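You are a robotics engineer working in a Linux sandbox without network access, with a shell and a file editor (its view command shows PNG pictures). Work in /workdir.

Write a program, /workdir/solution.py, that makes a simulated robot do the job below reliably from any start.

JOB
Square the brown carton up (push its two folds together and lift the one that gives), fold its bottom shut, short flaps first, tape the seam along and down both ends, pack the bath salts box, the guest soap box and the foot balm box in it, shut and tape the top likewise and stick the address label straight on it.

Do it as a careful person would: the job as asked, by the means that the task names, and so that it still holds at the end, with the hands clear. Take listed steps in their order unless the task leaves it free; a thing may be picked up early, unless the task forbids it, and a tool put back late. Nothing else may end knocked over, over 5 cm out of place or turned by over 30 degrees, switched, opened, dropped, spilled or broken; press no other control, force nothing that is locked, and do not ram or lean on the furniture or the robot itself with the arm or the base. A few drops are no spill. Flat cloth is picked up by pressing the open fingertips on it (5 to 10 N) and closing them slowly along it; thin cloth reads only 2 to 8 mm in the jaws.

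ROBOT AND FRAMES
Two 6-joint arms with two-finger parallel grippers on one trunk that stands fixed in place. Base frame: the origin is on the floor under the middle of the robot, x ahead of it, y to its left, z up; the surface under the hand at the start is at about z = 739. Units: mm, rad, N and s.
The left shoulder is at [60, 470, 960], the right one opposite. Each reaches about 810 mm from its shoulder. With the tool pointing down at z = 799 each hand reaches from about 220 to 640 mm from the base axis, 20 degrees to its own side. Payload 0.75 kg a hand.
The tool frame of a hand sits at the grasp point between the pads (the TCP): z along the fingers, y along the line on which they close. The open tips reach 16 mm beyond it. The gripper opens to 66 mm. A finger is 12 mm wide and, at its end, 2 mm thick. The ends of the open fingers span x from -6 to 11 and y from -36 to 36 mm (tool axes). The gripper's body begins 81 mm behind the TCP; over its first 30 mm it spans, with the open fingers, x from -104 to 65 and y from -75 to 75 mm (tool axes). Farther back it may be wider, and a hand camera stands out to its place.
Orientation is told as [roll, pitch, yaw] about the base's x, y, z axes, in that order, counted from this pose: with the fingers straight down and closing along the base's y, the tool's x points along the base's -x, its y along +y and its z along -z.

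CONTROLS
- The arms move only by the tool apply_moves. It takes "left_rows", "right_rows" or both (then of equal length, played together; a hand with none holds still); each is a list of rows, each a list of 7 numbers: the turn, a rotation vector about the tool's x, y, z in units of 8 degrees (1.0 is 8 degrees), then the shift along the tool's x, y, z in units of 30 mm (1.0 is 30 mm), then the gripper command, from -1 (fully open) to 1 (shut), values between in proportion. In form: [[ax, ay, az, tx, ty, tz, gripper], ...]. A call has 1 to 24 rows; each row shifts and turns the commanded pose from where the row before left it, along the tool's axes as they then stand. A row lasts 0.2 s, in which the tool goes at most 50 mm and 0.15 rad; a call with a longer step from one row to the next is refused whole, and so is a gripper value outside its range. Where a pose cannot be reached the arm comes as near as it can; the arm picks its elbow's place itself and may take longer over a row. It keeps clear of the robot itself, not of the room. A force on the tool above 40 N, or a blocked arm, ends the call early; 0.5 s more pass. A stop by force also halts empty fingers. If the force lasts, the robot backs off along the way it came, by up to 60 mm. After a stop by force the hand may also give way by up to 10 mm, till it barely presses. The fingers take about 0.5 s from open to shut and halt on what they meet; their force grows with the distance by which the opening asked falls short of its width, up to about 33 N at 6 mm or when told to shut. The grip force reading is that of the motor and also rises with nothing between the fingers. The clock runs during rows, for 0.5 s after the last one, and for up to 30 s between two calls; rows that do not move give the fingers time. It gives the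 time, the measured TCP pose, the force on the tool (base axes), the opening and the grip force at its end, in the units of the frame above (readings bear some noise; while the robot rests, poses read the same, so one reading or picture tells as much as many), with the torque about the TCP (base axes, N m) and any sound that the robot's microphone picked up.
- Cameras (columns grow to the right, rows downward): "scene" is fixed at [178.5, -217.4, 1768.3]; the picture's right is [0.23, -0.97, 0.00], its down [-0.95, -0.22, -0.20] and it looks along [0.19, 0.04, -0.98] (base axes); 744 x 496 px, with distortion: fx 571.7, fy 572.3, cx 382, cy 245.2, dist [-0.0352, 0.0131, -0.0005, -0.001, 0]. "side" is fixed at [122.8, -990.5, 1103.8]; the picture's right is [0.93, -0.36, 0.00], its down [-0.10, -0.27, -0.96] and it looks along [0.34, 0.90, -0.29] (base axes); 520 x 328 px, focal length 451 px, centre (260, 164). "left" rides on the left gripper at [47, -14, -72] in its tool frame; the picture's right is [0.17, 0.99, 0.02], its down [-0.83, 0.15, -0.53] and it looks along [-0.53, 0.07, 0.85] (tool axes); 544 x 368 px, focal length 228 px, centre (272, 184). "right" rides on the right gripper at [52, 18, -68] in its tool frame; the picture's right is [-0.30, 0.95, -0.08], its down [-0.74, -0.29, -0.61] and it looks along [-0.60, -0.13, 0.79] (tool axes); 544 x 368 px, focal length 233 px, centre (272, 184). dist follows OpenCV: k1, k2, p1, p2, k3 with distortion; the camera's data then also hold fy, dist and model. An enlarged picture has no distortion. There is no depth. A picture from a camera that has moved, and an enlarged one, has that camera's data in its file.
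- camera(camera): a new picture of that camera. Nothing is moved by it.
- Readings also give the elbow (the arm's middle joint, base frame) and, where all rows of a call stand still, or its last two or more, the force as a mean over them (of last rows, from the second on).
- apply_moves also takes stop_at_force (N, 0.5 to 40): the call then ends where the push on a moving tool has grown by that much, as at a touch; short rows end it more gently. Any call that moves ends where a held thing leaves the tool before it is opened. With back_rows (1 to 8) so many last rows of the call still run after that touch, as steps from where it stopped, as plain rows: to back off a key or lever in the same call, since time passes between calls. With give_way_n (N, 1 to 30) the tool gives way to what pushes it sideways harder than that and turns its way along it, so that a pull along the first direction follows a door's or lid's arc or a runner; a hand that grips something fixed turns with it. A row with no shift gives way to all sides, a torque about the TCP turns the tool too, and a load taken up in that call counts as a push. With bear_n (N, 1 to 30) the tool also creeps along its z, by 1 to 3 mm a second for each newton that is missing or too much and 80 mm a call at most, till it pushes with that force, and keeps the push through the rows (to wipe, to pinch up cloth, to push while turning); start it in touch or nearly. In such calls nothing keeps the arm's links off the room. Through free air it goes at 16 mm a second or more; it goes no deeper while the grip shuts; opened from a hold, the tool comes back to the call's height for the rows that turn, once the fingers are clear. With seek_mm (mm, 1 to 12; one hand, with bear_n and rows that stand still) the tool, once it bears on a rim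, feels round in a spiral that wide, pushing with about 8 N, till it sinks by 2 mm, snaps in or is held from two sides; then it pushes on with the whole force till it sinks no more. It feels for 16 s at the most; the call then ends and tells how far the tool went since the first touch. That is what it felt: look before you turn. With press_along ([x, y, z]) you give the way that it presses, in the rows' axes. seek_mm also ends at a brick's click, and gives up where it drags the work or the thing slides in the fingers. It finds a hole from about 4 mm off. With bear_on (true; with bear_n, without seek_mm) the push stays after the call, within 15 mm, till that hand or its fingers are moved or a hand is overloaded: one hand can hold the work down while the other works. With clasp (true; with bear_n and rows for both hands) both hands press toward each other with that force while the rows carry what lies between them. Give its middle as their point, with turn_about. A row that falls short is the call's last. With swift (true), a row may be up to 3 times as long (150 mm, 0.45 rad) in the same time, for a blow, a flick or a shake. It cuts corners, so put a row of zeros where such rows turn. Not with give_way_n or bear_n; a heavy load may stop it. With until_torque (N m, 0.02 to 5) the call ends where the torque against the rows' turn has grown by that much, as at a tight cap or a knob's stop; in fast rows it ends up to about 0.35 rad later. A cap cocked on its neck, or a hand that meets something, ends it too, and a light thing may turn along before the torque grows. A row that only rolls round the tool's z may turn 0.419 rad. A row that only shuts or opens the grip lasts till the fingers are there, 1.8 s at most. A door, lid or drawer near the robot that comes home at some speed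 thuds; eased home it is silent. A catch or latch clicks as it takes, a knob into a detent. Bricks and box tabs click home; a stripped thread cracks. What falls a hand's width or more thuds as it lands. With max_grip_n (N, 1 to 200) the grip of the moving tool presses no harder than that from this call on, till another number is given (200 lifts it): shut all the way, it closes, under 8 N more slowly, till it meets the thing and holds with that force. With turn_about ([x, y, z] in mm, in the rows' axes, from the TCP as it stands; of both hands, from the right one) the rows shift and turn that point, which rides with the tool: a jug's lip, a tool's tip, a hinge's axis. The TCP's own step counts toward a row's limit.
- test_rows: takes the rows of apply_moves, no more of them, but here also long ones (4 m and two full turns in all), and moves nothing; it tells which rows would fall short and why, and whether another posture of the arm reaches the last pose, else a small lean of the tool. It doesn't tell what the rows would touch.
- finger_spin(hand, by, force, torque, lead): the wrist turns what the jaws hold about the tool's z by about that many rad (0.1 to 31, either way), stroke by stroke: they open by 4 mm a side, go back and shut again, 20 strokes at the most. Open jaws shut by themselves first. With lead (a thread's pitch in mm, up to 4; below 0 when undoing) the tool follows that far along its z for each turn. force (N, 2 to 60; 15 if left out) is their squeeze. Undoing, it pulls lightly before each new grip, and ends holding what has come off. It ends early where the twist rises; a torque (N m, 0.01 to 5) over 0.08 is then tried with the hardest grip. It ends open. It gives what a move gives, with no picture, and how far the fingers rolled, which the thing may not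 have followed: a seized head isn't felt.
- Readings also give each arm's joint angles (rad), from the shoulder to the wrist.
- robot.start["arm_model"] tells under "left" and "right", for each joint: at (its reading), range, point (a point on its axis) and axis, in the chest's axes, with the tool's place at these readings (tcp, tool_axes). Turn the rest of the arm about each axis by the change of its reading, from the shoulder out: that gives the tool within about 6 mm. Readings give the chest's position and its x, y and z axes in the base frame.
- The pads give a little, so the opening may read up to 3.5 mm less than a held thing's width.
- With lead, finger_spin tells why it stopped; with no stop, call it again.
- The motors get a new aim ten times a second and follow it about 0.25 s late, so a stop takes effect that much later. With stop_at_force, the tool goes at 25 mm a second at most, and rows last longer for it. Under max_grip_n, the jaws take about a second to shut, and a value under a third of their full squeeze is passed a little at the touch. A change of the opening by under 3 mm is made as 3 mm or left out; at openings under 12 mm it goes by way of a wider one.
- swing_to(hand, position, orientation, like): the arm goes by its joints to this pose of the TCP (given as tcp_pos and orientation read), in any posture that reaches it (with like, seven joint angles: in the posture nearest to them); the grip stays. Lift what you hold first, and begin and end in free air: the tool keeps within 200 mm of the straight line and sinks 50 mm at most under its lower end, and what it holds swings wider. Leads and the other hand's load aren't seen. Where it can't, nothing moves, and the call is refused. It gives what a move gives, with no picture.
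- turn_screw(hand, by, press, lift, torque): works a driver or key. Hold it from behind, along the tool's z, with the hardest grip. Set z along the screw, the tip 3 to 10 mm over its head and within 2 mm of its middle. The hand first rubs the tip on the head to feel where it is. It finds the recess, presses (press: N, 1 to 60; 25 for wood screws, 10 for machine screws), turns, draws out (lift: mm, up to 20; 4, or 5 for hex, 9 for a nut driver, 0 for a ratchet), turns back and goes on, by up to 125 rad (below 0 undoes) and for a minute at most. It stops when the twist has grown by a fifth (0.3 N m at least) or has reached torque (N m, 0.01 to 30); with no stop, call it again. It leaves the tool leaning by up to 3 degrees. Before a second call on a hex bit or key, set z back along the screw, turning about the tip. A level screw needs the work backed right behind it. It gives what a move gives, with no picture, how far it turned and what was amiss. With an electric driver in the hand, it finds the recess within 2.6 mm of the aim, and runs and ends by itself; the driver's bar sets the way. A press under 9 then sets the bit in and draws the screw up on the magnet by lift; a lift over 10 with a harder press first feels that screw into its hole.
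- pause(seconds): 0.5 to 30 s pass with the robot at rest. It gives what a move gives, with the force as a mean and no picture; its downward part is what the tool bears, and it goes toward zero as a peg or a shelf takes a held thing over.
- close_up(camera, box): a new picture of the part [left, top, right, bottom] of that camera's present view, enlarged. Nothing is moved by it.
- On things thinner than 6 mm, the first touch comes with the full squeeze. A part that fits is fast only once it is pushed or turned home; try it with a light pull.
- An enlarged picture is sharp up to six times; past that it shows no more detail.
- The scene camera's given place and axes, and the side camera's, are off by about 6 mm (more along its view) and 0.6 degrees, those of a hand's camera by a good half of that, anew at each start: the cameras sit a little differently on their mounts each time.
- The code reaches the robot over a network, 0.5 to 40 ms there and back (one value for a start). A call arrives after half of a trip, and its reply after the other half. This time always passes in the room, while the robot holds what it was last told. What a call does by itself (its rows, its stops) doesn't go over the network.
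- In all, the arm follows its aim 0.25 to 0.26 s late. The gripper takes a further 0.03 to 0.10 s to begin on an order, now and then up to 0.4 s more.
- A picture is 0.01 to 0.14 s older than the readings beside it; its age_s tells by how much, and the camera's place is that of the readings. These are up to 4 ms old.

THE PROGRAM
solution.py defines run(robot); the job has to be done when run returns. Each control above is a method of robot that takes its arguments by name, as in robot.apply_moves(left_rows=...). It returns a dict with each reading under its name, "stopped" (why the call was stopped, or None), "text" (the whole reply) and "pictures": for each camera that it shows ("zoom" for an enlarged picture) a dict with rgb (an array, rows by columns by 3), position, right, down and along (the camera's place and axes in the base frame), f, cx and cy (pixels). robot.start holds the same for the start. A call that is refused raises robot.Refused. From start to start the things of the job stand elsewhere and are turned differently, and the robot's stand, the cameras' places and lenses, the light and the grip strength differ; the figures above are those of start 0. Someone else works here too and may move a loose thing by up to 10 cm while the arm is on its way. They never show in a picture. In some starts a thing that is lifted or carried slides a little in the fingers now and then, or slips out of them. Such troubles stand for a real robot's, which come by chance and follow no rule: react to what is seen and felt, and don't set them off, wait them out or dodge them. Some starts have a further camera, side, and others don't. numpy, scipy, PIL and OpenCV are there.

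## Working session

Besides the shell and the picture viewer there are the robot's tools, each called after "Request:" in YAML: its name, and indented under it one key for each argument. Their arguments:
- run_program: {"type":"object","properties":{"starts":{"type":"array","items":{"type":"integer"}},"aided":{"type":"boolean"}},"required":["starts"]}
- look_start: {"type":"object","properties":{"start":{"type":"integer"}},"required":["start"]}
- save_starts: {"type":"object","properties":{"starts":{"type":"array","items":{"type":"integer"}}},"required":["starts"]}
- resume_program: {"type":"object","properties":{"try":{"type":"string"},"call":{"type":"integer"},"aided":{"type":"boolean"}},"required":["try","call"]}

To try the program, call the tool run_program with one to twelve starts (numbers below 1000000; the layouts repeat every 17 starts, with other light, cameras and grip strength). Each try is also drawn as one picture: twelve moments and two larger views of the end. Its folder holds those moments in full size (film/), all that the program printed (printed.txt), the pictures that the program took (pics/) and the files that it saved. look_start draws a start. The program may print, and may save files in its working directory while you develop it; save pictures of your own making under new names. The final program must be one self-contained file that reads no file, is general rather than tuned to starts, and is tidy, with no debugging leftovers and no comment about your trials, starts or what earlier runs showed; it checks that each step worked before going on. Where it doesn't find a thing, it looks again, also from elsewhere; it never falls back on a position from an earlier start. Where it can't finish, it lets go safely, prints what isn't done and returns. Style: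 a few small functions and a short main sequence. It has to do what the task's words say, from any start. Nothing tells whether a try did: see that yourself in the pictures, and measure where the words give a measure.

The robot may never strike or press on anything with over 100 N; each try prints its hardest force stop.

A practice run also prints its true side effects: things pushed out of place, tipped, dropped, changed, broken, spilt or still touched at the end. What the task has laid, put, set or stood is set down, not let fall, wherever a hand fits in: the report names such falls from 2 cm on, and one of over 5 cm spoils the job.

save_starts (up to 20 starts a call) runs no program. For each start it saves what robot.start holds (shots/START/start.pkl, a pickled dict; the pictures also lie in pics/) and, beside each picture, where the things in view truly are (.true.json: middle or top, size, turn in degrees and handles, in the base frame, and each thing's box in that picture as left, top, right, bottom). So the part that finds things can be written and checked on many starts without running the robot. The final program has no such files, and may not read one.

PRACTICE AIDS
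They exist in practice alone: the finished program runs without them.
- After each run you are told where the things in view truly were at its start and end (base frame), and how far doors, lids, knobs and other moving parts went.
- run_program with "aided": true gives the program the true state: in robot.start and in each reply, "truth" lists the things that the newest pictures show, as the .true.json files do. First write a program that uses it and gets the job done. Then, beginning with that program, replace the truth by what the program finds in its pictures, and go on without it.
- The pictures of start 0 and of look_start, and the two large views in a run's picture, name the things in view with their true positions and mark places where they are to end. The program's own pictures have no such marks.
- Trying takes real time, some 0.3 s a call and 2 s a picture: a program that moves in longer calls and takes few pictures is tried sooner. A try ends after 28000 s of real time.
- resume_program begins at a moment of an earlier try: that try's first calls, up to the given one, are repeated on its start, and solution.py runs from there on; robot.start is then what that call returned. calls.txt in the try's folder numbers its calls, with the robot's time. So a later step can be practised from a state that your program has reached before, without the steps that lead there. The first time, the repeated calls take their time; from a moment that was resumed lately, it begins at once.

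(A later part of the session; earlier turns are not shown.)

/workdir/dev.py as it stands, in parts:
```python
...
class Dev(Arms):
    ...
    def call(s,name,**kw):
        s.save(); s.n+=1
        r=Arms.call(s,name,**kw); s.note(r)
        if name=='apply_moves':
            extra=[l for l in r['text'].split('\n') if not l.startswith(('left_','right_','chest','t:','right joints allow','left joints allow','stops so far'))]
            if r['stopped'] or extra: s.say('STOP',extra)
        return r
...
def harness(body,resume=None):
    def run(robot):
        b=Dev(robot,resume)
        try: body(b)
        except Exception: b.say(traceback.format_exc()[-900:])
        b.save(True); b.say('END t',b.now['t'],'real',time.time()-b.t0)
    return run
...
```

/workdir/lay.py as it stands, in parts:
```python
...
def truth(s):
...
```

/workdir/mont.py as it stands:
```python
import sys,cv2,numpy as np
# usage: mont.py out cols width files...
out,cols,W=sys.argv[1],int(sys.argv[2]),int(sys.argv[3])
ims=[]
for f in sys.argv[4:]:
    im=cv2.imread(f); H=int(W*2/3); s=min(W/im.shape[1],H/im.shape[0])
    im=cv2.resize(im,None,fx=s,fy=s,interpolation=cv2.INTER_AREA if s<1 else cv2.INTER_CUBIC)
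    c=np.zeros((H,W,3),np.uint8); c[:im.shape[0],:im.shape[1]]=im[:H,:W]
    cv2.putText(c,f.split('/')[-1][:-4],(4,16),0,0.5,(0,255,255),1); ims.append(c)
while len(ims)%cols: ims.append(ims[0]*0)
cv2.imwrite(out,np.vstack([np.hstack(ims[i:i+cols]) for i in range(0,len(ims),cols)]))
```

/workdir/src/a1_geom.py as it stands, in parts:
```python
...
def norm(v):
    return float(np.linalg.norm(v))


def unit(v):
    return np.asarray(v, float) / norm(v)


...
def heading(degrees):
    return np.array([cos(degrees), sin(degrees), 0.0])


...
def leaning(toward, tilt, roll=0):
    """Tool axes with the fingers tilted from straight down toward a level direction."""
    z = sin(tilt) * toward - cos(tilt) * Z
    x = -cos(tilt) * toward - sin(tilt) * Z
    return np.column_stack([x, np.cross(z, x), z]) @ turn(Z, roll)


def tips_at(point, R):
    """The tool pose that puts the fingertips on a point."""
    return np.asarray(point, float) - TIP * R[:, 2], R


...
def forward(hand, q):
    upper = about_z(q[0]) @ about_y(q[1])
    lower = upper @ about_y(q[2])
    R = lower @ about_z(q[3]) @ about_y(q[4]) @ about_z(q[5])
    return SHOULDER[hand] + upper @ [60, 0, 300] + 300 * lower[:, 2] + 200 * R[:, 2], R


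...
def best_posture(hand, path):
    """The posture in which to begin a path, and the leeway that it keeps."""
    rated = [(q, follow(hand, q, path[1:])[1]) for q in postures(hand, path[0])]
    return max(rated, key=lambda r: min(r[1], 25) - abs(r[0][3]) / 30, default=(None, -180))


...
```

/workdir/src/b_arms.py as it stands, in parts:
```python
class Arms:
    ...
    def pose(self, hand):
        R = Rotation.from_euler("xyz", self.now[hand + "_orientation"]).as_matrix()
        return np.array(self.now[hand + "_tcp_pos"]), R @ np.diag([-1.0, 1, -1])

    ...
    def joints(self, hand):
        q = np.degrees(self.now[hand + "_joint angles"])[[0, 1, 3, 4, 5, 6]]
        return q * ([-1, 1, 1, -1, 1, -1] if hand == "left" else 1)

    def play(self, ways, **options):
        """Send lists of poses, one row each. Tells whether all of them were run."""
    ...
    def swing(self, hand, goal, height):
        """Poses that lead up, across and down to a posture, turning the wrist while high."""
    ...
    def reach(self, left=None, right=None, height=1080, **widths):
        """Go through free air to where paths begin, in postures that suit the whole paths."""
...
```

```bash
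cd /workdir && cat src/a1_geom.py src/a2_solids.py src/b_arms.py
```

```text
import re

import cv2
import numpy as np
from scipy import ndimage, optimize
from scipy.spatial.transform import Rotation

X, Y, Z = np.eye(3)
HANDS = ("left", "right")


class Failed(Exception):
    """A step of the job could not be done."""


# ---------------------------------------------------------------- geometry (mm, degrees)

def turn(axis, degrees):
    return Rotation.from_rotvec(np.radians(degrees) * np.asarray(axis, float)).as_matrix()


def rotvec(R):
    return np.degrees(Rotation.from_matrix(R).as_rotvec())


def norm(v):
    return float(np.linalg.norm(v))


def unit(v):
    return np.asarray(v, float) / norm(v)


def sin(degrees):
    return np.sin(np.radians(degrees))


def cos(degrees):
    return np.cos(np.radians(degrees))


def heading(degrees):
    return np.array([cos(degrees), sin(degrees), 0.0])


def bearing(v):
    return float(np.degrees(np.arctan2(v[1], v[0])))


def wrap(degrees, period=360):
    return (degrees + period / 2) % period - period / 2


def leaning(toward, tilt, roll=0):
    """Tool axes with the fingers tilted from straight down toward a level direction."""
    z = sin(tilt) * toward - cos(tilt) * Z
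    x = -cos(tilt) * toward - sin(tilt) * Z
    return np.column_stack([x, np.cross(z, x), z]) @ turn(Z, roll)


def tips_at(point, R):
    """The tool pose that puts the fingertips on a point."""
    return np.asarray(point, float) - TIP * R[:, 2], R


def shifted(pose, by):
    return pose[0] + by, pose[1]


def between(a, b, t):
    return a[0] + t * (b[0] - a[0]), a[1] @ turn(rotvec(a[1].T @ b[1]), t)


# ---------------------------------------------------------------- the arms' kinematics

TIP = 16
SHOULDER = {"left": np.array([60.0, 470, 960]), "right": np.array([60.0, -470, 960])}
LIMITS = np.array([[-175, 175], [-104, 70], [2, 178], [-175, 175], [-105, 126], [-175, 175]])


def about_y(a):
    return np.array([[cos(a), 0, sin(a)], [0, 1, 0], [-sin(a), 0, cos(a)]])


def about_z(a):
    return np.array([[cos(a), -sin(a), 0], [sin(a), cos(a), 0], [0, 0, 1]])


def outward(hand, point):
    """The level direction from a shoulder to a point."""
    return heading(bearing(point - SHOULDER[hand]))


def forward(hand, q):
    upper = about_z(q[0]) @ about_y(q[1])
    lower = upper @ about_y(q[2])
    R = lower @ about_z(q[3]) @ about_y(q[4]) @ about_z(q[5])
    return SHOULDER[hand] + upper @ [60, 0, 300] + 300 * lower[:, 2] + 200 * R[:, 2], R


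def postures(hand, pose):
    """Both sets of joint angles that give a tool pose; none where it is too far."""
    d = pose[0] - 200 * pose[1][:, 2] - SHOULDER[hand]
    upper, crook = np.hypot(60, 300), bearing([300, 60])
    if norm(d) > 598:
        return []
    bend = np.degrees(np.arccos(max(-1, (d @ d - upper ** 2 - 300 ** 2) / (600 * upper))))
    lift = bearing([d[2], norm(d[:2])]) - bearing([upper + 300 * cos(bend), 300 * sin(bend)]) - crook
    M = (about_z(bearing(d)) @ about_y(lift + bend + crook)).T @ pose[1]
    nod = np.degrees(np.arccos(np.clip(M[2, 2], -1, 1)))
    return [np.array([bearing(d), lift, bend + crook, bearing(s * M[:2, 2]), s * nod,
                      bearing([-s * M[2, 0], s * M[2, 1]])]) for s in (1, -1)]


def leeway(q):
    """Degrees left to the nearest joint limit, or to a wrist too straight to steer."""
    return float(min(*(q - LIMITS[:, 0]), *(LIMITS[:, 1] - q), abs(q[4]) - 12))


def follow(hand, q, path):
    """The joint angles at the end of a path begun at q, and the least leeway on it."""
    least, a = leeway(q), forward(hand, q)
    for b in path:
        n = int(max(norm(b[0] - a[0]) / 20, norm(rotvec(a[1].T @ b[1])) / 6)) + 1
        for k in range(1, n + 1):
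            options = postures(hand, between(a, b, k / n))
            if not options:
                return q, -180
            q = min((q + wrap(o - q) for o in options), key=lambda o: norm(o - q))
            least = min(least, leeway(q))
        a = b
    return q, least


def best_posture(hand, path):
    """The posture in which to begin a path, and the leeway that it keeps."""
    rated = [(q, follow(hand, q, path[1:])[1]) for q in postures(hand, path[0])]
    return max(rated, key=lambda r: min(r[1], 25) - abs(r[0][3]) / 30, default=(None, -180))


def place_with_wrist(hand, q, point):
    """Joint angles that bring the tool to a point with the wrist joints as in q."""
    q = q.copy()
    for _ in range(8):
        p = forward(hand, q)[0]
        if norm(point - p) < 0.1:
            break
        J = np.column_stack([forward(hand, q + e)[0] - p for e in 0.1 * np.eye(6)[:3]]) * 10
        q[:3] += np.clip(np.linalg.solve(J.T @ J + 0.01 * np.eye(3), J.T @ (point - p)), -10, 10)
        q[2] = np.clip(q[2], 30, 170)
    return q


# ---------------------------------------------------------------- solids, as lists of blocks

def block(origin, R, low, high):
    low, high = np.asarray(low, float), np.asarray(high, float)
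    return origin + R @ (low + high) / 2, R, np.abs(high - low) / 2


def finger_blocks(pose, width):
    slices = (4, 16, 8, 5), (-14, 4, 14, 11), (-34, -14, 21, 18), (-75, -34, 29, 22)
    return [block(*pose, [-x, s * width / 2, low], [x, s * (width / 2 + y), high])
            for low, high, x, y in slices for s in (1, -1)]


def body_blocks(hand, pose):
    """The gripper's body with its cameras, the wrist and the forearm."""
    parts = (([-30, -75, -100], [30, 75, -77]), ([-112, -26, -138], [15, 26, -95]),
             ([15, -28, -105], [65, 28, -66]), ([-36, -36, -225], [36, 36, -125]))
    blocks = [block(*pose, *part) for part in parts]
    for q in postures(hand, pose)[:1]:
        blocks.append(block(pose[0] - 200 * pose[1][:, 2], about_z(q[0]) @ about_y(q[1] + q[2]),
                            [-30, -30, -300], [30, 30, 20]))
    return blocks


def gaps(some, others):
    """How far each block is at least from each of the others; below 0 they overlap."""
    ca, Ra, ha = (np.array(v)[:, None] for v in zip(*some))
    cb, Rb, hb = (np.array(v)[None] for v in zip(*others))
    A, B = np.broadcast_arrays(Ra.swapaxes(-1, -2), Rb.swapaxes(-1, -2))
    across = np.cross(A[:, :, :, None], B[:, :, None]).reshape(*A.shape[:2], 9, 3) + 1e-9
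    axes = np.concatenate([A, B, across / np.linalg.norm(across, axis=-1, keepdims=True)], axis=2)
    spans = sum((np.abs(axes @ R) * h[:, :, None]).sum(-1) for R, h in ((Ra, ha), (Rb, hb)))
    return (np.abs((axes * (ca - cb)[:, :, None]).sum(-1)) - spans).max(-1)

class Arms:
    """Moves the two hands and keeps the books on what they were last told."""

    def __init__(self, robot):
        self.robot, self.now = robot, robot.start
        self.grip = {h: -1.0 for h in HANDS}
        self.aim = {h: self.pose(h) for h in HANDS}

    def call(self, control, **arguments):
        reply = getattr(self.robot, control)(**arguments)
        if "left_tcp_pos" in reply:
            self.now = reply
        return reply

    def pose(self, hand):
        R = Rotation.from_euler("xyz", self.now[hand + "_orientation"]).as_matrix()
        return np.array(self.now[hand + "_tcp_pos"]), R @ np.diag([-1.0, 1, -1])

    def tips(self, hand):
        p, R = self.pose(hand)
        return p + TIP * R[:, 2]

    def width(self, hand):
        return self.now[hand + "_grip_width"]

    def joints(self, hand):
        q = np.degrees(self.now[hand + "_joint angles"])[[0, 1, 3, 4, 5, 6]]
        return q * ([-1, 1, 1, -1, 1, -1] if hand == "left" else 1)

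    def play(self, ways, **options):
        """Send lists of poses, one row each. Tells whether all of them were run."""
        count = max(map(len, ways.values()))
        ways = {h: [self.aim[h]] + w + w[-1:] * (count - len(w)) for h, w in ways.items()}
        for i in range(0, count, 24):
            rows = {h + "_rows": [np.r_[rotvec(a[1].T @ b[1]) / 8, a[1].T @ (b[0] - a[0]) / 30, self.grip[h]].tolist()
                                  for a, b in zip(w[i:i + 24], w[i + 1:])] for h, w in ways.items()}
            reply = self.call("apply_moves", **rows, **options)
            short = re.search(r"(left|right) hand out of reach.*?row (\d+)", reply["text"])
            last = i + int(short[2]) if short else min(i + 24, count)
            self.aim.update({h: w[last] for h, w in ways.items()})
            if reply["stopped"] or short:
                self.aim.update({h: self.pose(h) for h in (HANDS if reply["stopped"] else [short[1]])})
                return False
        return True

    def move(self, left=None, right=None, speed=150, rest=0, **options):
        """Take one hand or both in straight lines through a pose or a list of poses."""
        paths = as_paths(left, right)
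        ways = {h: [self.aim[h]] for h in paths}
        for i in range(max(map(len, paths.values()))):
            legs = {h: (ways[h][-1], p[min(i, len(p) - 1)]) for h, p in paths.items()}
            n = max(row_count(a, b, speed / 5, min(8, speed / 15)) for a, b in legs.values())
            for h, (a, b) in legs.items():
                ways[h] += [between(a, b, k / n) for k in range(1, n + 1)]
        return self.play({h: w[1:] + w[-1:] * rest for h, w in ways.items()}, **options)

    def shift(self, left=None, right=None, **options):
        return self.move(**{h: shifted(self.aim[h], by) for h, by in zip(HANDS, (left, right))
                            if by is not None}, **options)

    def settle(self, left=None, right=None, within=2.0):
        """Aim past what the soft joints leave undone till the hands read as wanted."""
        goals = {h: p[0] for h, p in as_paths(left, right).items()}
        for _ in range(4):
            fixes = {h: (self.aim[h][0] + np.clip(p - self.pose(h)[0], -20, 20), R @ self.pose(h)[1].T @ self.aim[h][1])
                     for h, (p, R) in goals.items() if norm(p - self.pose(h)[0]) > within}
            if not fixes or not self.move(**fixes):
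                break

    def leading(self, hand, pose):
        """A pose plus the lead by which the aim now runs ahead of the hand."""
        p, R = self.pose(hand)
        return pose[0] + self.aim[hand][0] - p, self.aim[hand][1] @ R.T @ pose[1]

    def track(self, left=None, right=None, speed=100):
        """Follow paths under load, pose by pose, making up for what the joints give."""
        paths = as_paths(left, right)
        return all(self.move(**{h: self.leading(h, pose) for h, pose in zip(paths, poses)}, speed=speed)
                   for poses in zip(*paths.values()))

    def jaws(self, rest=3, force=200, **widths):
        self.grip.update({h: 1 - w / 33 for h, w in widths.items()})
        return self.play({h: [self.aim[h]] * (1 + rest) for h in widths}, max_grip_n=force)

    def swing(self, hand, goal, height):
        """Poses that lead up, across and down to a posture, turning the wrist while high."""
        q, way = self.joints(hand), []
        ends = [forward(hand, q)[0], forward(hand, goal)[0]]
        high = [SHOULDER[hand] + outward(hand, p) * np.clip(norm((p - SHOULDER[hand])[:2]), 330, 470)
                + Z * (max(height, p[2]) - SHOULDER[hand][2]) for p in ends]
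        for point, wrist in (high[0], q[3:]), (high[1], goal[3:]), (ends[1], goal[3:]):
            p, w = forward(hand, q)[0], q[3:].copy()
            n = int(max(norm(point - p) / 10, np.abs(wrist - w).sum() / 3)) + 1
            for t in np.arange(1, n + 1) / n:
                q = place_with_wrist(hand, np.r_[q[:3], w + t * (wrist - w)], p + t * (point - p))
                way.append(q)
        return thinned(hand, self.aim[hand], way + [goal])

    def reach(self, left=None, right=None, height=1080, **widths):
        """Go through free air to where paths begin, in postures that suit the whole paths."""
        self.grip.update({h[:-6]: 1 - w / 33 for h, w in widths.items()})
        ways = {}
        for hand, path in as_paths(left, right).items():
            q, room = best_posture(hand, path)
            if room < 0:
                raise Failed(f"the {hand} hand cannot reach {path[0][0].round()}")
            ways[hand] = self.swing(hand, q, height)
        if not self.play(ways):
            raise Failed("an arm was stopped on its way")


def as_paths(left, right):
    return {h: [p] if isinstance(p, tuple) else list(p) for h, p in zip(HANDS, (left, right)) if p is not None}


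def thinned(hand, begin, way):
    """As few poses of a fine joint path as a row's limits allow."""
    poses, kept = [begin], way[0]
    for q, ahead in zip(way, way[1:]):
        p, R = forward(hand, ahead)
        if norm(p - poses[-1][0]) > 47 or norm(rotvec(poses[-1][1].T @ R)) > 8.2 or np.abs(ahead - kept).max() > 14:
            poses.append(forward(hand, q))
            kept = q
    poses.append(forward(hand, way[-1]))
    return [between(a, b, (k + 1) / n) for a, b in zip(poses, poses[1:])
            for n in [row_count(a, b, 48, 8.4)] for k in range(n)]


def row_count(a, b, step, angle):
    return int(max(norm(b[0] - a[0]) / step, norm(rotvec(a[1].T @ b[1])) / angle)) + 1
```

```bash
cd /workdir && cat dev.py; cat dry.py; cat last.sh; cat w/fit.py; cat lay.py lib0.py
```

```text
"""development harness: loads src/*.py into this namespace, logs, saves state for resume"""
import glob, pickle, time, traceback, os
for f in sorted(glob.glob('/workdir/src/*.py')): exec(compile(open(f).read(),f,'exec'))
np.set_printoptions(precision=1,suppress=True,linewidth=200)
from lib0 import project as proj0
class Dev(Arms):
    def __init__(s,robot,resume=None):
        s.n=0; s.hist={}; s.log=open('log.txt','w'); s.v={}; s.truth={}; s.t0=time.time()
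        if resume:
            s.robot=robot
            s.hist={k:v for k,v in pickle.load(open(f'/workdir/runs/{resume[0]}/hist.pkl','rb')).items() if k<=resume[1]}
            s.n=resume[1]; s.__dict__.update(pickle.loads(s.hist[s.n]))
        else:
            Arms.__init__(s,robot); s.cams={c:{**p,'rgb':p['rgb'][:,:,:0]} for c,p in s.now['pictures'].items()}; s.note(s.now)
    def say(s,*a): print(f'[{s.n}]',*[round(x,1) if isinstance(x,float) else x for x in a],file=s.log,flush=True)
    def note(s,r):
        for t in r.get('truth',[]): s.truth[t['name'].replace('brown carton ','')]={**t,'n':s.n}
    def save(s,disk=False):
        d={k:v for k,v in s.__dict__.items() if k not in('robot','hist','log','t0')}; d['now']={k:v for k,v in s.now.items() if k not in('pictures','truth','text')}
        s.hist[s.n]=pickle.dumps(d)
        if disk: pickle.dump(s.hist,open('hist.pkl','wb'))
    def call(s,name,**kw):
        s.save(); s.n+=1
        r=Arms.call(s,name,**kw); s.note(r)
        if name=='apply_moves':
            extra=[l for l in r['text'].split('\n') if not l.startswith(('left_','right_','chest','t:','right joints allow','left joints allow','stops so far'))]
            if r['stopped'] or extra: s.say('STOP',extra)
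        return r
    def show(s,*hs):
        for h in hs or HANDS:
            p,R=s.pose(h); c=s.aim[h]
            s.say(h[0],'tips',s.tips(h),'e',p-c[0],'F',s.now[h+'_force'],'w',s.width(h))
    def zoom(s,c,P,half):
        pic=s.cams[c]; u,v=proj0(pic,P)[0]; H,W=pic['rgb'].shape[:2]
        d=min(half*pic['f']/((np.array(P)-pic['position'])@pic['along']),W/2); a=d*H/W
        u=np.clip(u,d,W-d); v=np.clip(v,a,H-a)
        r=s.call('close_up',camera=c,box=[int(u-d),int(v-a),int(u+d),int(v+a)])['pictures']['zoom']
        cv2.imwrite(f'z{s.n:04d}.jpg',r['rgb'][...,::-1]); return r
    def snap(s,c):
        r=s.call('camera',camera=c)['pictures'][c]; cv2.imwrite(f'z{s.n:04d}.jpg',r['rgb'][...,::-1]); return r
    def angles(s,*pre):
        f=s.truth.get('brown carton',{})
        s.say(*pre,' '.join(f"{''.join(w[0] for w in k.split())}={t['now']:.0f}" for k,t in sorted(s.truth.items()) if 'now' in t and t['n']==s.n and abs(t['now'])>=1.5),
              '|',[f.get(k) for k in('centre','yaw','tilt')] if f.get('n')==s.n else None)
def harness(body,resume=None):
    def run(robot):
        b=Dev(robot,resume)
        try: body(b)
        except Exception: b.say(traceback.format_exc()[-900:])
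        b.save(True); b.say('END t',b.now['t'],'real',time.time()-b.t0)
    return run
def tcarton(b):
    """true frame: centre, ex, n (front->back normal), up (toward bottom flaps), theta"""
    P={k:np.array(b.truth[k]['centre']) for k in('brown carton','back wall','left wall','right wall')}
    C=sum(P.values())/4; ex=unit(P['right wall']-P['left wall']); w=unit(P['back wall']-P['brown carton'])
    up=unit(np.cross(ex,w)); return C,ex,np.cross(up,ex),up,b.truth['left wall']['now']
def hgap(b,L=None,R=None):
    L=L or b.aim['left']; R=R or b.aim['right']
    return round(gaps(body_blocks('left',L)+finger_blocks(L,33*(1-b.grip['left'])),body_blocks('right',R)+finger_blocks(R,33*(1-b.grip['right']))).min())
def gunframe(u,a):
    xg=-Z*cos(a)-u*sin(a); yg=-u*cos(a)+Z*sin(a); return np.column_stack([xg,yg,np.cross(xg,yg)])
def tgun(b):
    """true gun pose from centre, handle and the tool's closing axis"""
    t=b.truth['red tape gun']; c=np.array(t['centre']); h=np.array(t['handles'][0]); y=-b.pose('right')[1][:,1]
    G=Rotation.align_vectors([unit(h-c),y],[unit([-93.4,-17.5,0]),Y],weights=[100,1])[0].as_matrix()
    return c,G,t['n']
class Tape:
    def __init__(s,b):
        s.b=b; s.__dict__.update(b.v); s.u=-s.F[0]
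    def gp(s,x,z,a,y=0):
        R=gunframe(s.u,a)@s.RG; return s.C+s.F.T@[x,y,z]-R@s.rol,R
    def go(s,x,z,a,pic=0,y=0,speed=50):
        b=s.b; b.move(right=shifted(s.gp(x,z,a,y),s.off),speed=speed); s.rep((x,z,a),pic)
    def rep(s,t,pic=0):
        b,F,C=s.b,s.F,s.C; p,R=b.pose('right')
        if pic: b.zoom('side',p+R@s.rol+Z*20,pic)
        c,G,k=tgun(b); f=b.truth['brown carton']
        b.say(t,'read',F@(p+R@s.rol-C),'true',F@(c+G@[139,-55,0]-C) if k==b.n else '-','F',F@b.now['right_force'],'M',F@b.now['right_moment']*10,'w',b.width('right'),f['centre'],f['yaw'])
def _go(s,x,z,a,pic=0,speed=50):
    b=s.b; c,G,k=tgun(b); y=(s.F@(c+G@[139,-55,0]-s.C))[1]
    if k==b.n: s.off=b.v['off']=s.off-0.7*y*s.F[1]
    s.go(x,z,a,pic,0,speed)
Tape.fgo=_go
"""dry run of solution.py on an ideal robot (truth frozen): catches reach errors and exceptions"""
import sys,os,re,pickle; sys.path.insert(0,'/workdir'); os.makedirs('/workdir/w/dry',exist_ok=True); os.chdir('/workdir/w/dry')
from dev import *
import solution
m=re.search(r"harness\(body,\('(\w+)',(\d+)\)",open('/workdir/solution.py').read())
class Mock:
    Refused=ValueError
    def __init__(s):
        if m: d=pickle.loads(pickle.load(open(f'/workdir/runs/{m[1]}/hist.pkl','rb'))[int(m[2])]); s.start=dict(d['now']); s.aim=dict(d['aim'])
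        else:
            import lay; s.start=pickle.load(open(f'/workdir/shots/{sys.argv[1]}/start.pkl','rb')); s.start['truth']=list(lay.truth(int(sys.argv[1])).values())
        a=Arms(s); s.q={h:a.joints(h) for h in HANDS}; s.now=dict(s.start)
        if not m: s.aim=dict(a.aim)
    def apply_moves(s,**kw):
        for h in HANDS:
            for r in kw.get(h+'_rows',[]):
                p,R=s.aim[h]; r=np.array(r); assert norm(r[:3])*8<=8.6 and norm(r[3:6])*30<=50
                s.aim[h]=p,R=p+R@r[3:6]*30,R@turn(r[:3],8); s.q[h],room=follow(h,s.q[h],[(p,R)])
                if room<-8 and (k:=s.__dict__.setdefault('k',[])).append(1) is None and len(k)<4: print('DRY limit',h,p.round(),s.q[h].round(),room)
                q=np.radians(s.q[h]*([-1,1,1,-1,1,-1] if h=='left' else 1))
                s.now.update({h+'_tcp_pos':list(p),h+'_orientation':list(Rotation.from_matrix(R@np.diag([-1.,1,-1])).as_euler('xyz')),h+'_grip_width':max(33*(1-r[6]),2.5),h+'_joint angles':list(np.insert(q,2,0))})
        return {**s.now,'text':'t:','stopped':None}
    def pause(s,**k): return s.apply_moves()
    def close_up(s,**k): return {'pictures':{'zoom':{'rgb':np.zeros((8,8,3),np.uint8)}}}
    def camera(s,camera): return {'pictures':{camera:{'rgb':np.zeros((8,8,3),np.uint8)}}}
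solution.run(Mock())
t=open('log.txt').read(); print(t if os.environ.get('ALL') else t[-700:] if 'Error' in t or 'Failed' in t else 'dry ok')
#!/bin/bash
# usage: last.sh [cols width]   (TAIL=lines N=pictures)
cd /workdir; python3 -c "from PIL import Image; Image.new('RGB',(8,8)).save('w/a.png')"; d=$(ls -d runs/* | tail -1); echo $d; cat $d/log.txt | cut -c1-220 | tail -${TAIL:-60}; f=$(ls $d/z*.jpg 2>/dev/null | tail -${N:-12}); [ -n "$f" ] && python3 mont.py w/a.png ${1:-3} ${2:-450} $f
import sys; sys.path.insert(0,'/workdir')
from dev import *
def jac(h,q):
    p,R=forward(h,q); return np.column_stack([np.r_[(f[0]-p)/1000,np.radians(rotvec(f[1]@R.T))]/np.radians(.01) for e in .01*np.eye(6) for f in [forward(h,q+e)]])
D=[];seen=set()
for f in sorted(glob.glob('/workdir/runs/0*/hist.pkl')):
    if int(f.split('/')[-2][:3])<18: continue
    H=pickle.load(open(f,'rb')); prev=None
    for k in sorted(H):
        b=Dev.__new__(Dev); b.__dict__.update(pickle.loads(H[k])); key=(b.now['t'],tuple(b.now['left_tcp_pos']),tuple(b.now['right_tcp_pos']))
        if key not in seen and prev:
            seen.add(key)
            for h in HANDS:
                q=b.joints(h); o=postures(h,b.aim[h])
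                if not o: continue
                qa=min((q+wrap(x-q) for x in o),key=lambda x:norm(x-q)); qm=min((q+wrap(x-q) for x in postures(h,b.pose(h)) or [q]),key=lambda x:norm(x-q))
                D.append(np.r_[int(f.split('start')[1].split('/')[0]),h=='right',q,qa-qm,jac(h,q).T@np.r_[b.now[h+'_force'],b.now[h+'_moment']],q-prev.joints(h),qm-q])
        prev=b
D=np.array(D); np.save('/workdir/w/D.npy',D); print(D.shape,np.unique(D[:,0]),'fk err',np.median(np.abs(D[:,26:32]),0)*10)
im=np.full((520,1200,3),255,np.uint8)
for j in range(6):
    e,t=D[:,8+j],D[:,14+j]; ok=np.abs(e)<12
    r=optimize.least_squares(lambda x:x[0]*e[ok]+x[1]-t[ok],[0,0],loss='soft_l1',f_scale=.05); print(j,'Nm/deg %.3f off %.3f mad %.3f'%(*r.x,np.median(np.abs(r.fun))))
    ox,oy=200+400*(j%3),130+260*(j//3); cv2.line(im,(ox-190,oy),(ox+190,oy),(0,0,0)); 
    for v in range(-3,4): cv2.line(im,(ox-5,oy-v*40),(ox+5,oy-v*40),(0,0,0))
    for d in D:
        if abs(d[8+j])<3.2: cv2.circle(im,(int(ox+35*np.arcsinh(d[20+j]*2).clip(-5.4,5.4)),int(oy-40*d[8+j])),1,((255,0,0),(0,0,255))[int(d[1])] if d[0]==8 else (0,160,0),-1)
cv2.imwrite('/workdir/w/a.png',im)
import numpy as np, cv2, pickle, json, glob
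from lib0 import *
def truth(s):
    T={}
    for f in glob.glob(f'shots/{s}/pics/*.true.json'):
        t=json.load(open(f)); t=t if isinstance(t,list) else t['things']
        for x in t: T[x['name']]=x
    if 'brown carton' not in T:
        i=T['brown carton inside']; a=np.radians(i['yaw']); c=np.array(i['top'])+45*np.array([-np.sin(a),np.cos(a),0])-[0,0,77]
        T['brown carton']=dict(centre=list(c),size=[220,101,4],yaw=i['yaw'],foot_top_z=[c[2]-2,c[2]+2])
    return T
if __name__=='__main__':
  ims=[]
  for s in range(17):
    st=pickle.load(open(f'shots/{s}/start.pkl','rb')); pic=st['pictures']['scene']; T=truth(s); z=T['brown carton']['foot_top_z'][0]
    S=3.2; xs=np.arange(900,80,-S); ys=np.arange(560,-760,-S)
    G=np.stack([*np.meshgrid(xs,ys,indexing='ij'),np.full((len(xs),len(ys)),z)],-1)
    uv=project(pic,G.reshape(-1,3)).reshape(len(xs),len(ys),2).astype(np.float32)
    im=cv2.remap(pic['rgb'],uv[...,0],uv[...,1],cv2.INTER_LINEAR)
    px=lambda p:(int((560-p[1])/S),int((900-p[0])/S))
    for n,t in T.items():
        if 'size' in t and 'centre' in t:
            a=np.radians(t['yaw']); ex=np.array([np.cos(a),np.sin(a)]); ey=np.array([-ex[1],ex[0]]); c=np.array(t['centre'][:2]); L,W=t['size'][:2]
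            if n=='brown carton': c=c+75*ex; L,W=370,254
            cv2.polylines(im,[np.array([px(c+i*L/2*ex+j*W/2*ey) for i,j in((1,1),(1,-1),(-1,-1),(-1,1))])],True,(255,255,0),1)
    for y in(470,-470): cv2.circle(im,px((60,y)),int(590/S),(255,0,255),1)
    cv2.drawMarker(im,px((400,0)),(255,0,0),0,8)
    cv2.putText(im,str(s),(4,16),0,0.6,(255,255,255),2); ims.append(im)
  ims+= [ims[0]*0]*3
  cv2.imwrite('w/lay.png',np.vstack([np.hstack(ims[i*4:i*4+4]) for i in range(5)])[...,::-1])
import numpy as np, cv2, json, os
from scipy.spatial.transform import Rotation as Rot
R0=np.diag([-1.,1.,-1.])
def rot(v): return Rot.from_rotvec(np.asarray(v,float)).as_matrix()
def logr(R): return Rot.from_matrix(R).as_rotvec()
def rpy2R(o): return Rot.from_euler('xyz',o).as_matrix()@R0
def R2rpy(R): return Rot.from_matrix(R@R0).as_euler('xyz')
def unit(v): v=np.asarray(v,float); return v/np.linalg.norm(v)
def frame(z,y):
    z=unit(z); y=np.asarray(y,float); y=unit(y-z*(y@z)); return np.column_stack([np.cross(y,z),y,z])
def pose(r,h): return np.array(r[h+'_tcp_pos']),rpy2R(r[h+'_orientation'])
def project(pic,P):
    d=np.atleast_2d(P)-pic['position']
    x=d@pic['right']/(d@pic['along']); y=d@pic['down']/(d@pic['along'])
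    if 'dist' in pic:
        k1,k2,p1,p2,k3=pic['dist']; r2=x*x+y*y; g=1+k1*r2+k2*r2*r2+k3*r2**3
        x,y=x*g+2*p1*x*y+p2*(r2+2*x*x), y*g+p1*(r2+2*y*y)+2*p2*x*y
    return np.column_stack([pic['cx']+pic['f']*x,pic['cy']+pic.get('fy',pic['f'])*y])
def zoom(robot,pic,cam,P,half):
    u,v=project(pic,P)[0]; H,W=pic['rgb'].shape[:2]
    s=half*pic['f']/((np.array(P)-pic['position'])@pic['along']); a=s*H/W
    u=np.clip(u,s,W-s); v=np.clip(v,a,H-a)
    return robot.close_up(camera=cam,box=[int(u-s),int(v-a),int(u+s),int(v+a)])['pictures']['zoom']
def rows_between(p0,Ra,p1,Rb,g,n=None,step=40,astep=0.12):
    w=logr(Ra.T@Rb); n=n or int(max(1,np.ceil(np.linalg.norm(p1-p0)/step),np.ceil(np.linalg.norm(w)/astep)))
    rows=[]; R=Ra
    for i in range(n):
        rows.append([*(w/n/np.radians(8)),*(R.T@(p1-p0)/n/30),g]); R=R@rot(w/n)
    return [[float(x) for x in r] for r in rows]
```

```bash
cd /workdir && sed -i 's/<18: continue/<21: continue/' w/fit.py && python3 w/fit.py 2>&1 | tail -12
```

```text
(901, 32) [8.] fk err [0.3 1.3 1.4 0.7 0.7 0.7]
0 Nm/deg -1.140 off 0.078 mad 0.327
1 Nm/deg -1.935 off -1.387 mad 2.295
2 Nm/deg -1.735 off -1.147 mad 1.404
3 Nm/deg -0.462 off -0.177 mad 0.284
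4 Nm/deg -0.260 off -0.321 mad 1.039
5 Nm/deg -0.085 off 0.017 mad 0.035
```

Request:
save_starts:
  starts: [17,18,19,20,21,22,23,24,25,26,27,28,29,30,31,32,33]

```text
shots/17: start.pkl, pics/000_scene.true.json, pics/000_right.true.json, pics/000_left.true.json, pics/000_side.true.json
shots/18: start.pkl, pics/000_scene.true.json, pics/000_right.true.json, pics/000_left.true.json, pics/000_side.true.json
shots/19: start.pkl, pics/000_scene.true.json, pics/000_right.true.json, pics/000_left.true.json, pics/000_side.true.json
shots/20: start.pkl, pics/000_scene.true.json, pics/000_right.true.json, pics/000_left.true.json, pics/000_side.true.json
shots/21: start.pkl, pics/000_scene.true.json, pics/000_right.true.json, pics/000_left.true.json, pics/000_side.true.json
shots/22: start.pkl, pics/000_scene.true.json, pics/000_right.true.json, pics/000_left.true.json, pics/000_side.true.json
shots/23: start.pkl, pics/000_scene.true.json, pics/000_right.true.json, pics/000_left.true.json, pics/000_side.true.json
shots/24: start.pkl, pics/000_scene.true.json, pics/000_right.true.json, pics/000_left.true.json, pics/000_side.true.json
shots/25: start.pkl, pics/000_scene.true.json, pics/000_right.true.json, pics/000_left.true.json, pics/000_side.true.json
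shots/26: start.pkl, pics/000_scene.true.json, pics/000_right.true.json, pics/000_left.true.json, pics/000_side.true.json
shots/27: start.pkl, pics/000_scene.true.json, pics/000_right.true.json, pics/000_left.true.json, pics/000_side.true.json
shots/28: start.pkl, pics/000_scene.true.json, pics/000_right.true.json, pics/000_left.true.json, pics/000_side.true.json
shots/29: start.pkl, pics/000_scene.true.json, pics/000_right.true.json, pics/000_left.true.json, pics/000_side.true.json
shots/30: start.pkl, pics/000_scene.true.json, pics/000_right.true.json, pics/000_left.true.json, pics/000_side.true.json
shots/31: start.pkl, pics/000_scene.true.json, pics/000_right.true.json, pics/000_left.true.json, pics/000_side.true.json
shots/32: start.pkl, pics/000_scene.true.json, pics/000_right.true.json, pics/000_left.true.json, pics/000_side.true.json
shots/33: start.pkl, pics/000_scene.true.json, pics/000_right.true.json, pics/000_left.true.json, pics/000_side.true.json
```

View /workdir/w/a.png

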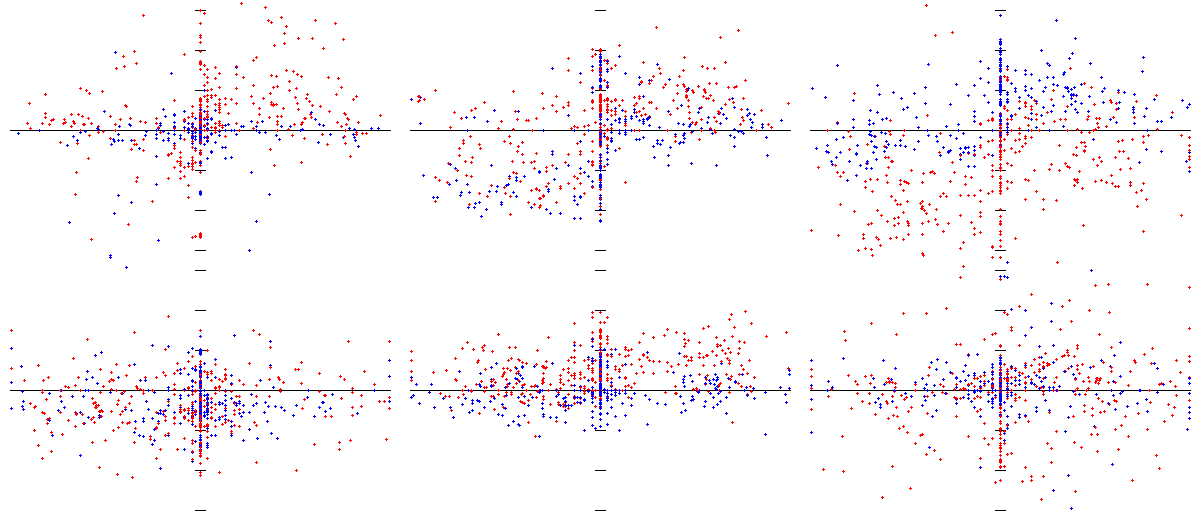

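```bash
cd /workdir && python3 -c "
from lay import *
for s in (0,1,8):
    a,b=truth(s),truth(s+17)
    for k in a:
        if k in b and 'centre' in a[k] and ('flap' not in k and 'wall' not in k): print(s,k,a[k]['centre'],b[k]['centre'],a[k]['size'],b[k]['size'],a[k]['yaw'],b[k]['yaw'])
"

```

```text
0 brown carton [380.0, -240.0, 741.0] [380.0, -240.0, 741.0] [220.0, 101.0, 4.0] [220.0, 101.0, 4.0] -55.0 -55.0
0 bath salts box [356.0, 133.0, 757.0] [356.0, 133.0, 757.0] [102.0, 48.0, 37.0] [102.0, 48.0, 37.0] 112.0 112.0
0 guest soap box [286.0, -2.0, 753.0] [286.0, -2.0, 753.0] [74.0, 48.0, 28.0] [74.0, 48.0, 28.0] -20.0 -20.0
0 foot balm box [250.0, 121.0, 755.0] [250.0, 121.0, 755.0] [69.0, 37.0, 33.0] [69.0, 37.0, 33.0] -87.0 -87.0
0 address label [499.0, 56.0, 814.0] [499.0, 56.0, 814.0] [76.0, 114.0, 0.0] [76.0, 114.0, 0.0] -52.0 -52.0
0 label feeder [519.0, 72.0, 776.0] [519.0, 72.0, 776.0] [120.0, 118.0, 75.0] [120.0, 118.0, 75.0] -52.0 -52.0
1 brown carton [407.0, -114.0, 734.0] [407.0, -114.0, 734.0] [220.0, 101.0, 4.0] [220.0, 101.0, 4.0] -80.0 -80.0
1 bath salts box [464.0, 259.0, 751.0] [464.0, 259.0, 751.0] [103.0, 49.0, 37.0] [103.0, 49.0, 37.0] -79.0 -79.0
1 guest soap box [323.0, 57.0, 746.0] [323.0, 57.0, 746.0] [75.0, 49.0, 28.0] [75.0, 49.0, 28.0] 39.0 39.0
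1 foot balm box [342.0, 286.0, 749.0] [342.0, 286.0, 749.0] [70.0, 37.0, 34.0] [70.0, 37.0, 34.0] -147.0 -147.0
1 address label [554.0, 130.0, 807.0] [554.0, 130.0, 807.0] [76.0, 114.0, 0.0] [76.0, 114.0, 0.0] -88.0 -88.0
8 brown carton [495.0, -66.0, 741.0] [495.0, -66.0, 741.0] [220.0, 101.0, 4.0] [220.0, 101.0, 4.0] -76.0 -76.0
8 bath salts box [458.0, 141.0, 758.0] [458.0, 141.0, 758.0] [105.0, 50.0, 38.0] [105.0, 50.0, 38.0] -160.0 -160.0
8 guest soap box [328.0, 153.0, 754.0] [328.0, 153.0, 754.0] [76.0, 50.0, 29.0] [76.0, 50.0, 29.0] -63.0 -63.0
8 foot balm box [361.0, 325.0, 756.0] [361.0, 325.0, 756.0] [72.0, 38.0, 34.0] [72.0, 38.0, 34.0] 5.0 5.0
8 address label [503.0, 329.0, 814.0] [503.0, 329.0, 814.0] [76.0, 114.0, 0.0] [76.0, 114.0, 0.0] -91.0 -91.0
8 label feeder [529.0, 328.0, 777.0] [529.0, 328.0, 777.0] [120.0, 118.0, 75.0] [120.0, 118.0, 75.0] -91.0 -91.0
```

```bash
cd /workdir && python3 mont.py w/a.png 3 560 shots/25/pics/000_scene.png shots/25/pics/000_left.png shots/25/pics/000_right.png shots/20/pics/000_scene.png shots/20/pics/000_left.png shots/20/pics/000_right.png shots/30/pics/000_scene.png shots/30/pics/000_left.png shots/30/pics/000_right.png
```

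```text
(no output)
```

View /workdir/w/a.png

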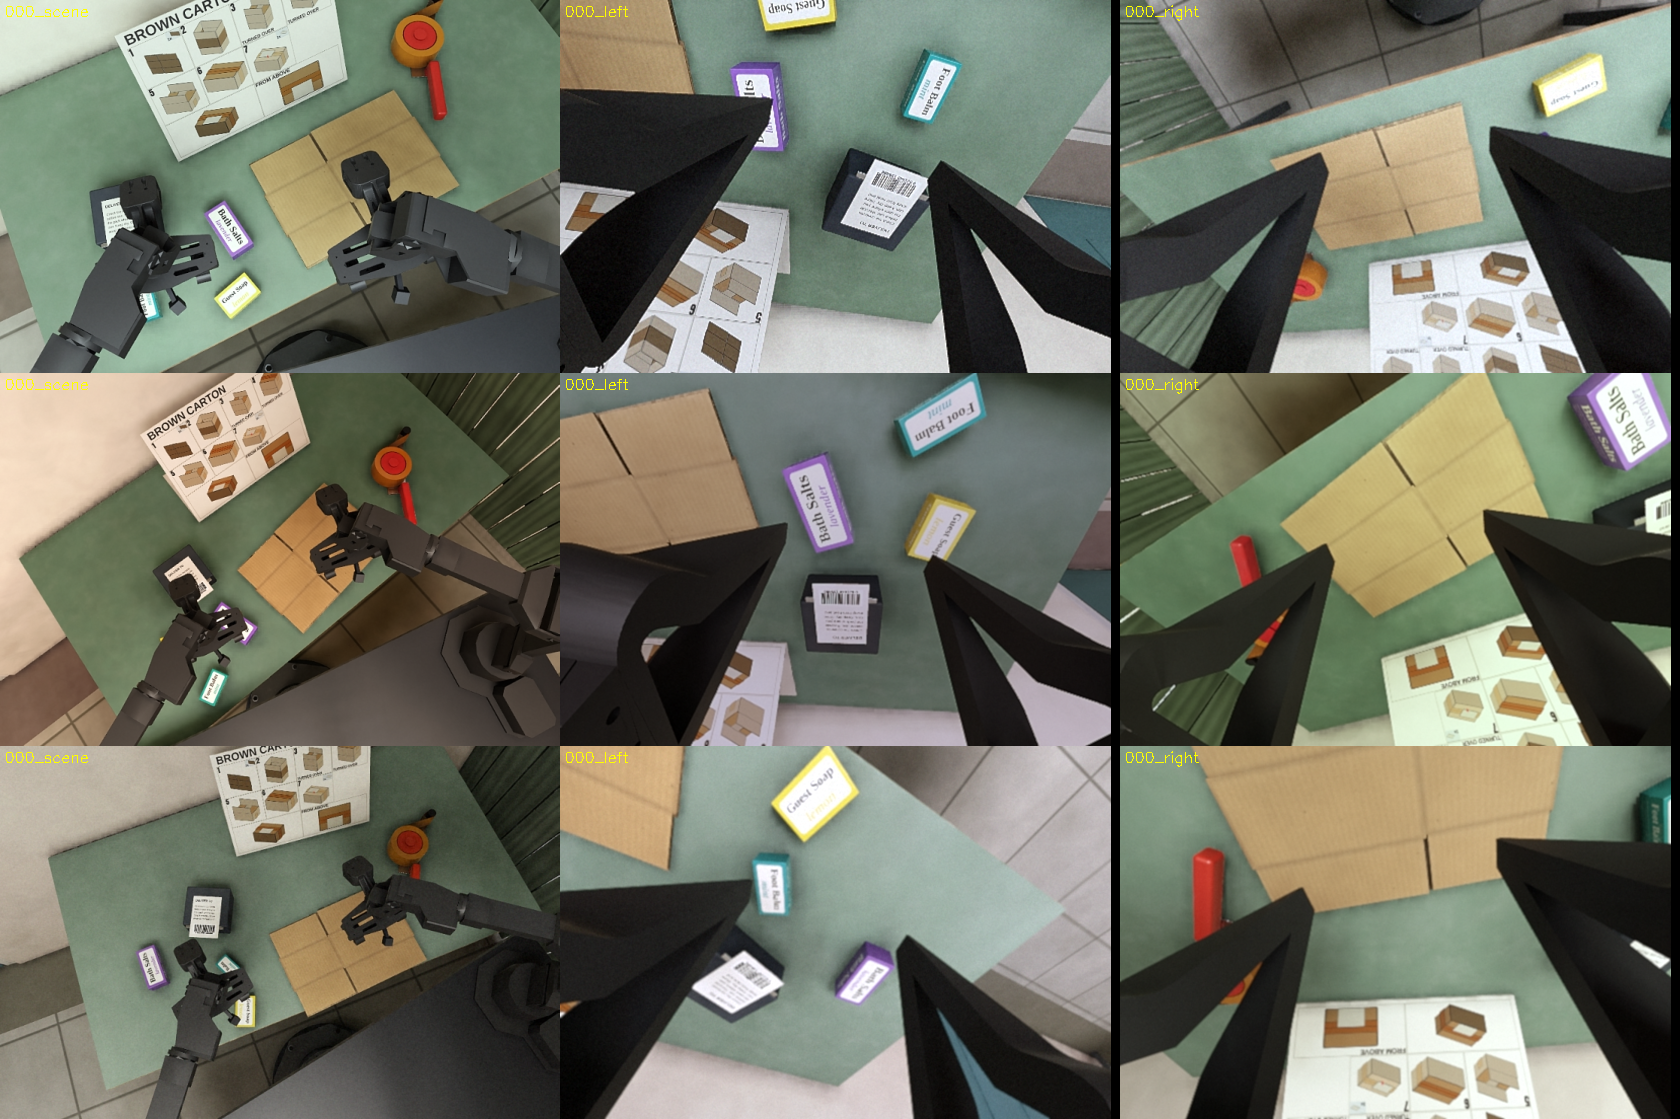

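```bash
cd /workdir && python3 -c "
from lay import *
for s in range(17):
    a=truth(s); st=pickle.load(open(f'shots/{s+17}/start.pkl','rb'))
    P=st['pictures']; o=[]
    for h in('left','right'):
        p,R=pose(st,h); o+=[round(P[h]['f']),(R.T@(P[h]['position']-p)).round(),(R.T@P[h]['along']).round(2),'dist' in P[h],P[h]['rgb'].shape[1]]
    print(s,*o,round(P['scene']['f']),P['scene']['rgb'].shape[1],np.round(P['scene']['position']))
print(list(a)); print(st['pictures']['left'].keys())
"

```

```text
0 263 [ 54. -10. -68.] [-0.6   0.18  0.78] False 544 269 [ 50.   9. -72.] [-0.56 -0.14  0.81] False 544 690 744 [ -96.   10. 2035.]
1 275 [ 56. -16. -72.] [-0.52  0.1   0.85] False 544 272 [ 53.  12. -70.] [-0.59 -0.11  0.8 ] False 544 483 744 [ 203.  185. 1760.]
2 233 [ 48. -11. -69.] [-0.53  0.17  0.83] False 544 238 [ 49.  13. -69.] [-0.55 -0.17  0.82] False 544 424 744 [ 474.   -5. 1773.]
3 230 [ 51. -18. -74.] [-0.53  0.08  0.85] False 544 240 [ 53.   9. -74.] [-0.53 -0.17  0.83] False 544 506 744 [ 236.    4. 1781.]
4 273 [ 55. -21. -71.] [-0.6   0.2   0.77] False 544 284 [ 47.  19. -68.] [-0.61 -0.1   0.78] False 544 653 744 [ 176.   54. 1739.]
5 251 [ 54. -17. -72.] [-0.54  0.13  0.83] False 544 254 [ 48.  18. -72.] [-0.6  -0.17  0.78] False 544 559 744 [ 373. -113. 1745.]
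6 274 [ 51. -18. -69.] [-0.6   0.17  0.78] False 544 276 [ 53.  15. -73.] [-0.56 -0.18  0.81] False 544 544 744 [ 351. -282. 1746.]
7 233 [ 58. -17. -74.] [-0.58  0.13  0.8 ] False 544 226 [ 55.  12. -71.] [-0.6  -0.17  0.78] False 544 643 744 [ 277. -418. 1744.]
8 259 [ 50. -20. -70.] [-0.57  0.13  0.81] False 544 241 [ 49.   7. -70.] [-0.56 -0.15  0.81] False 544 663 744 [ 217.  108. 1741.]
9 239 [ 53. -19. -70.] [-0.64  0.1   0.76] False 544 279 [ 56.  20. -74.] [-0.51 -0.15  0.84] False 544 656 744 [ 232.  151. 1964.]
10 259 [ 51.  -8. -70.] [-0.51  0.13  0.85] False 544 253 [ 56.  13. -73.] [-0.61 -0.22  0.76] False 544 582 744 [ 233. -128. 1794.]
11 252 [ 57. -20. -74.] [-0.56  0.13  0.82] False 544 287 [ 47.  10. -70.] [-0.62 -0.16  0.77] False 544 576 744 [ 109.  -10. 1790.]
12 258 [ 46. -12. -70.] [-0.55  0.11  0.83] False 544 267 [ 50.  17. -71.] [-0.63 -0.21  0.75] False 544 393 744 [ 513.  -60. 1790.]
13 234 [ 52. -20. -70.] [-0.53  0.18  0.83] False 544 267 [ 44.  14. -68.] [-0.59 -0.15  0.79] False 544 521 744 [ 259.   86. 1806.]
14 264 [ 49. -14. -68.] [-0.52  0.2   0.83] False 544 263 [ 47.  19. -69.] [-0.54 -0.11  0.84] False 544 681 744 [ 118. -163. 1714.]
15 239 [ 56. -14. -73.] [-0.53  0.15  0.83] False 544 265 [ 55.  14. -72.] [-0.62 -0.1   0.78] False 544 572 744 [ 116.  -67. 1714.]
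16 228 [ 53. -20. -71.] [-0.62  0.11  0.78] False 544 268 [ 44.  16. -68.] [-0.55 -0.2   0.81] False 544 690 744 [ 127.  171. 2089.]
['brown carton', 'bath salts box', 'brown carton inside', 'guest soap box', 'foot balm box', 'address label', 'brown carton left bottom flap', 'brown carton left wall', 'brown carton front bottom flap', 'brown carton left top flap', 'brown carton front top flap', 'brown carton back bottom flap', 'brown carton back wall', 'brown carton right bottom flap', 'brown carton back top flap', 'brown carton right wall']
dict_keys(['position', 'right', 'down', 'along', 'f', 'cx', 'cy', 'age_s', 'rgb'])
```

```bash
cd /workdir
cat > solution.py <<'E'
import sys; sys.path.insert(0,'/workdir')
from dev import *
def body(b):
    rng=np.random.default_rng(1); rec=[]
    t=b.truth['brown carton']; mid=np.array(t['centre'])+75*heading(t['yaw'])
    park={'left':tips_at([330,620,1020],leaning(heading(0),0)),'right':tips_at([300,-740,1020],leaning(heading(0),0))}
    cam={}
    for h in HANDS:
        p,R=b.pose(h); c=b.cams[h]; cam[h]=R.T@(c['position']-p),R.T@unit(np.array(c['along'])-.3*np.array(c['down']))
    b.reach(**park)
    def take(c):
        r=b.call('camera',camera=c)['pictures'][c]; rec.append((c,r,{k:v for k,v in b.now.items() if k not in('pictures','truth','text')},dict(b.aim)))
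    take('scene')
    for h in HANDS:
        Q=[]
        while len(Q)<22:
            R=leaning(heading(rng.uniform(-180,180)),rng.uniform(0,85),rng.uniform(-180,180)); d=R@cam[h][1]
            p=mid+rng.normal(0,30,3)*[1,1,0]-d*rng.uniform(250,480)-R@cam[h][0]
            if d[2]>-.5 or not(250<p[0]<500 and 890<p[2]<1150) or (p-130*R[:,2])[0]>500 or (p-200*R[:,2])[0]<200: continue
            q,room=best_posture(h,[(p,R)])
            if room>8: Q.append(q)
        while Q:
            i=min(range(len(Q)),key=lambda i:norm(Q[i]-b.joints(h))); q=Q.pop(i)
            b.play({h:b.swing(h,q,950)+[forward(h,q)]*2}); take(h)
        b.reach(**{h:park[h]})
    pickle.dump((t,rec),open('rec.pkl','wb'))
run=harness(body)
E
python3 - <<'E'
import re
s=open('/workdir/dry.py').read()
s=s.replace("import lay; s.start=","os.chdir('/workdir'); import lay; s.start=").replace("list(lay.truth(int(sys.argv[1])).values())","list(lay.truth(int(sys.argv[1])).values()); os.chdir('/workdir/w/dry')")
open('/workdir/dry.py','w').write(s)
E
time python3 dry.py 8
```

```text
DRY limit right [ 339. -211.  959.] [ 46. -14. 140. 124.  -7.   9.] -10.57346271781418
DRY limit right [ 402. -228.  950.] [ 34.  -6. 135. 111.   2.  -7.] -9.840043887196884
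DRY limit right [ 402. -244.  950.] [ 28.  -7. 137. 105.  12. -11.] -9.776308257793005
dry ok
real	0m1.927s
user	0m1.997s
sys	0m0.080s
```

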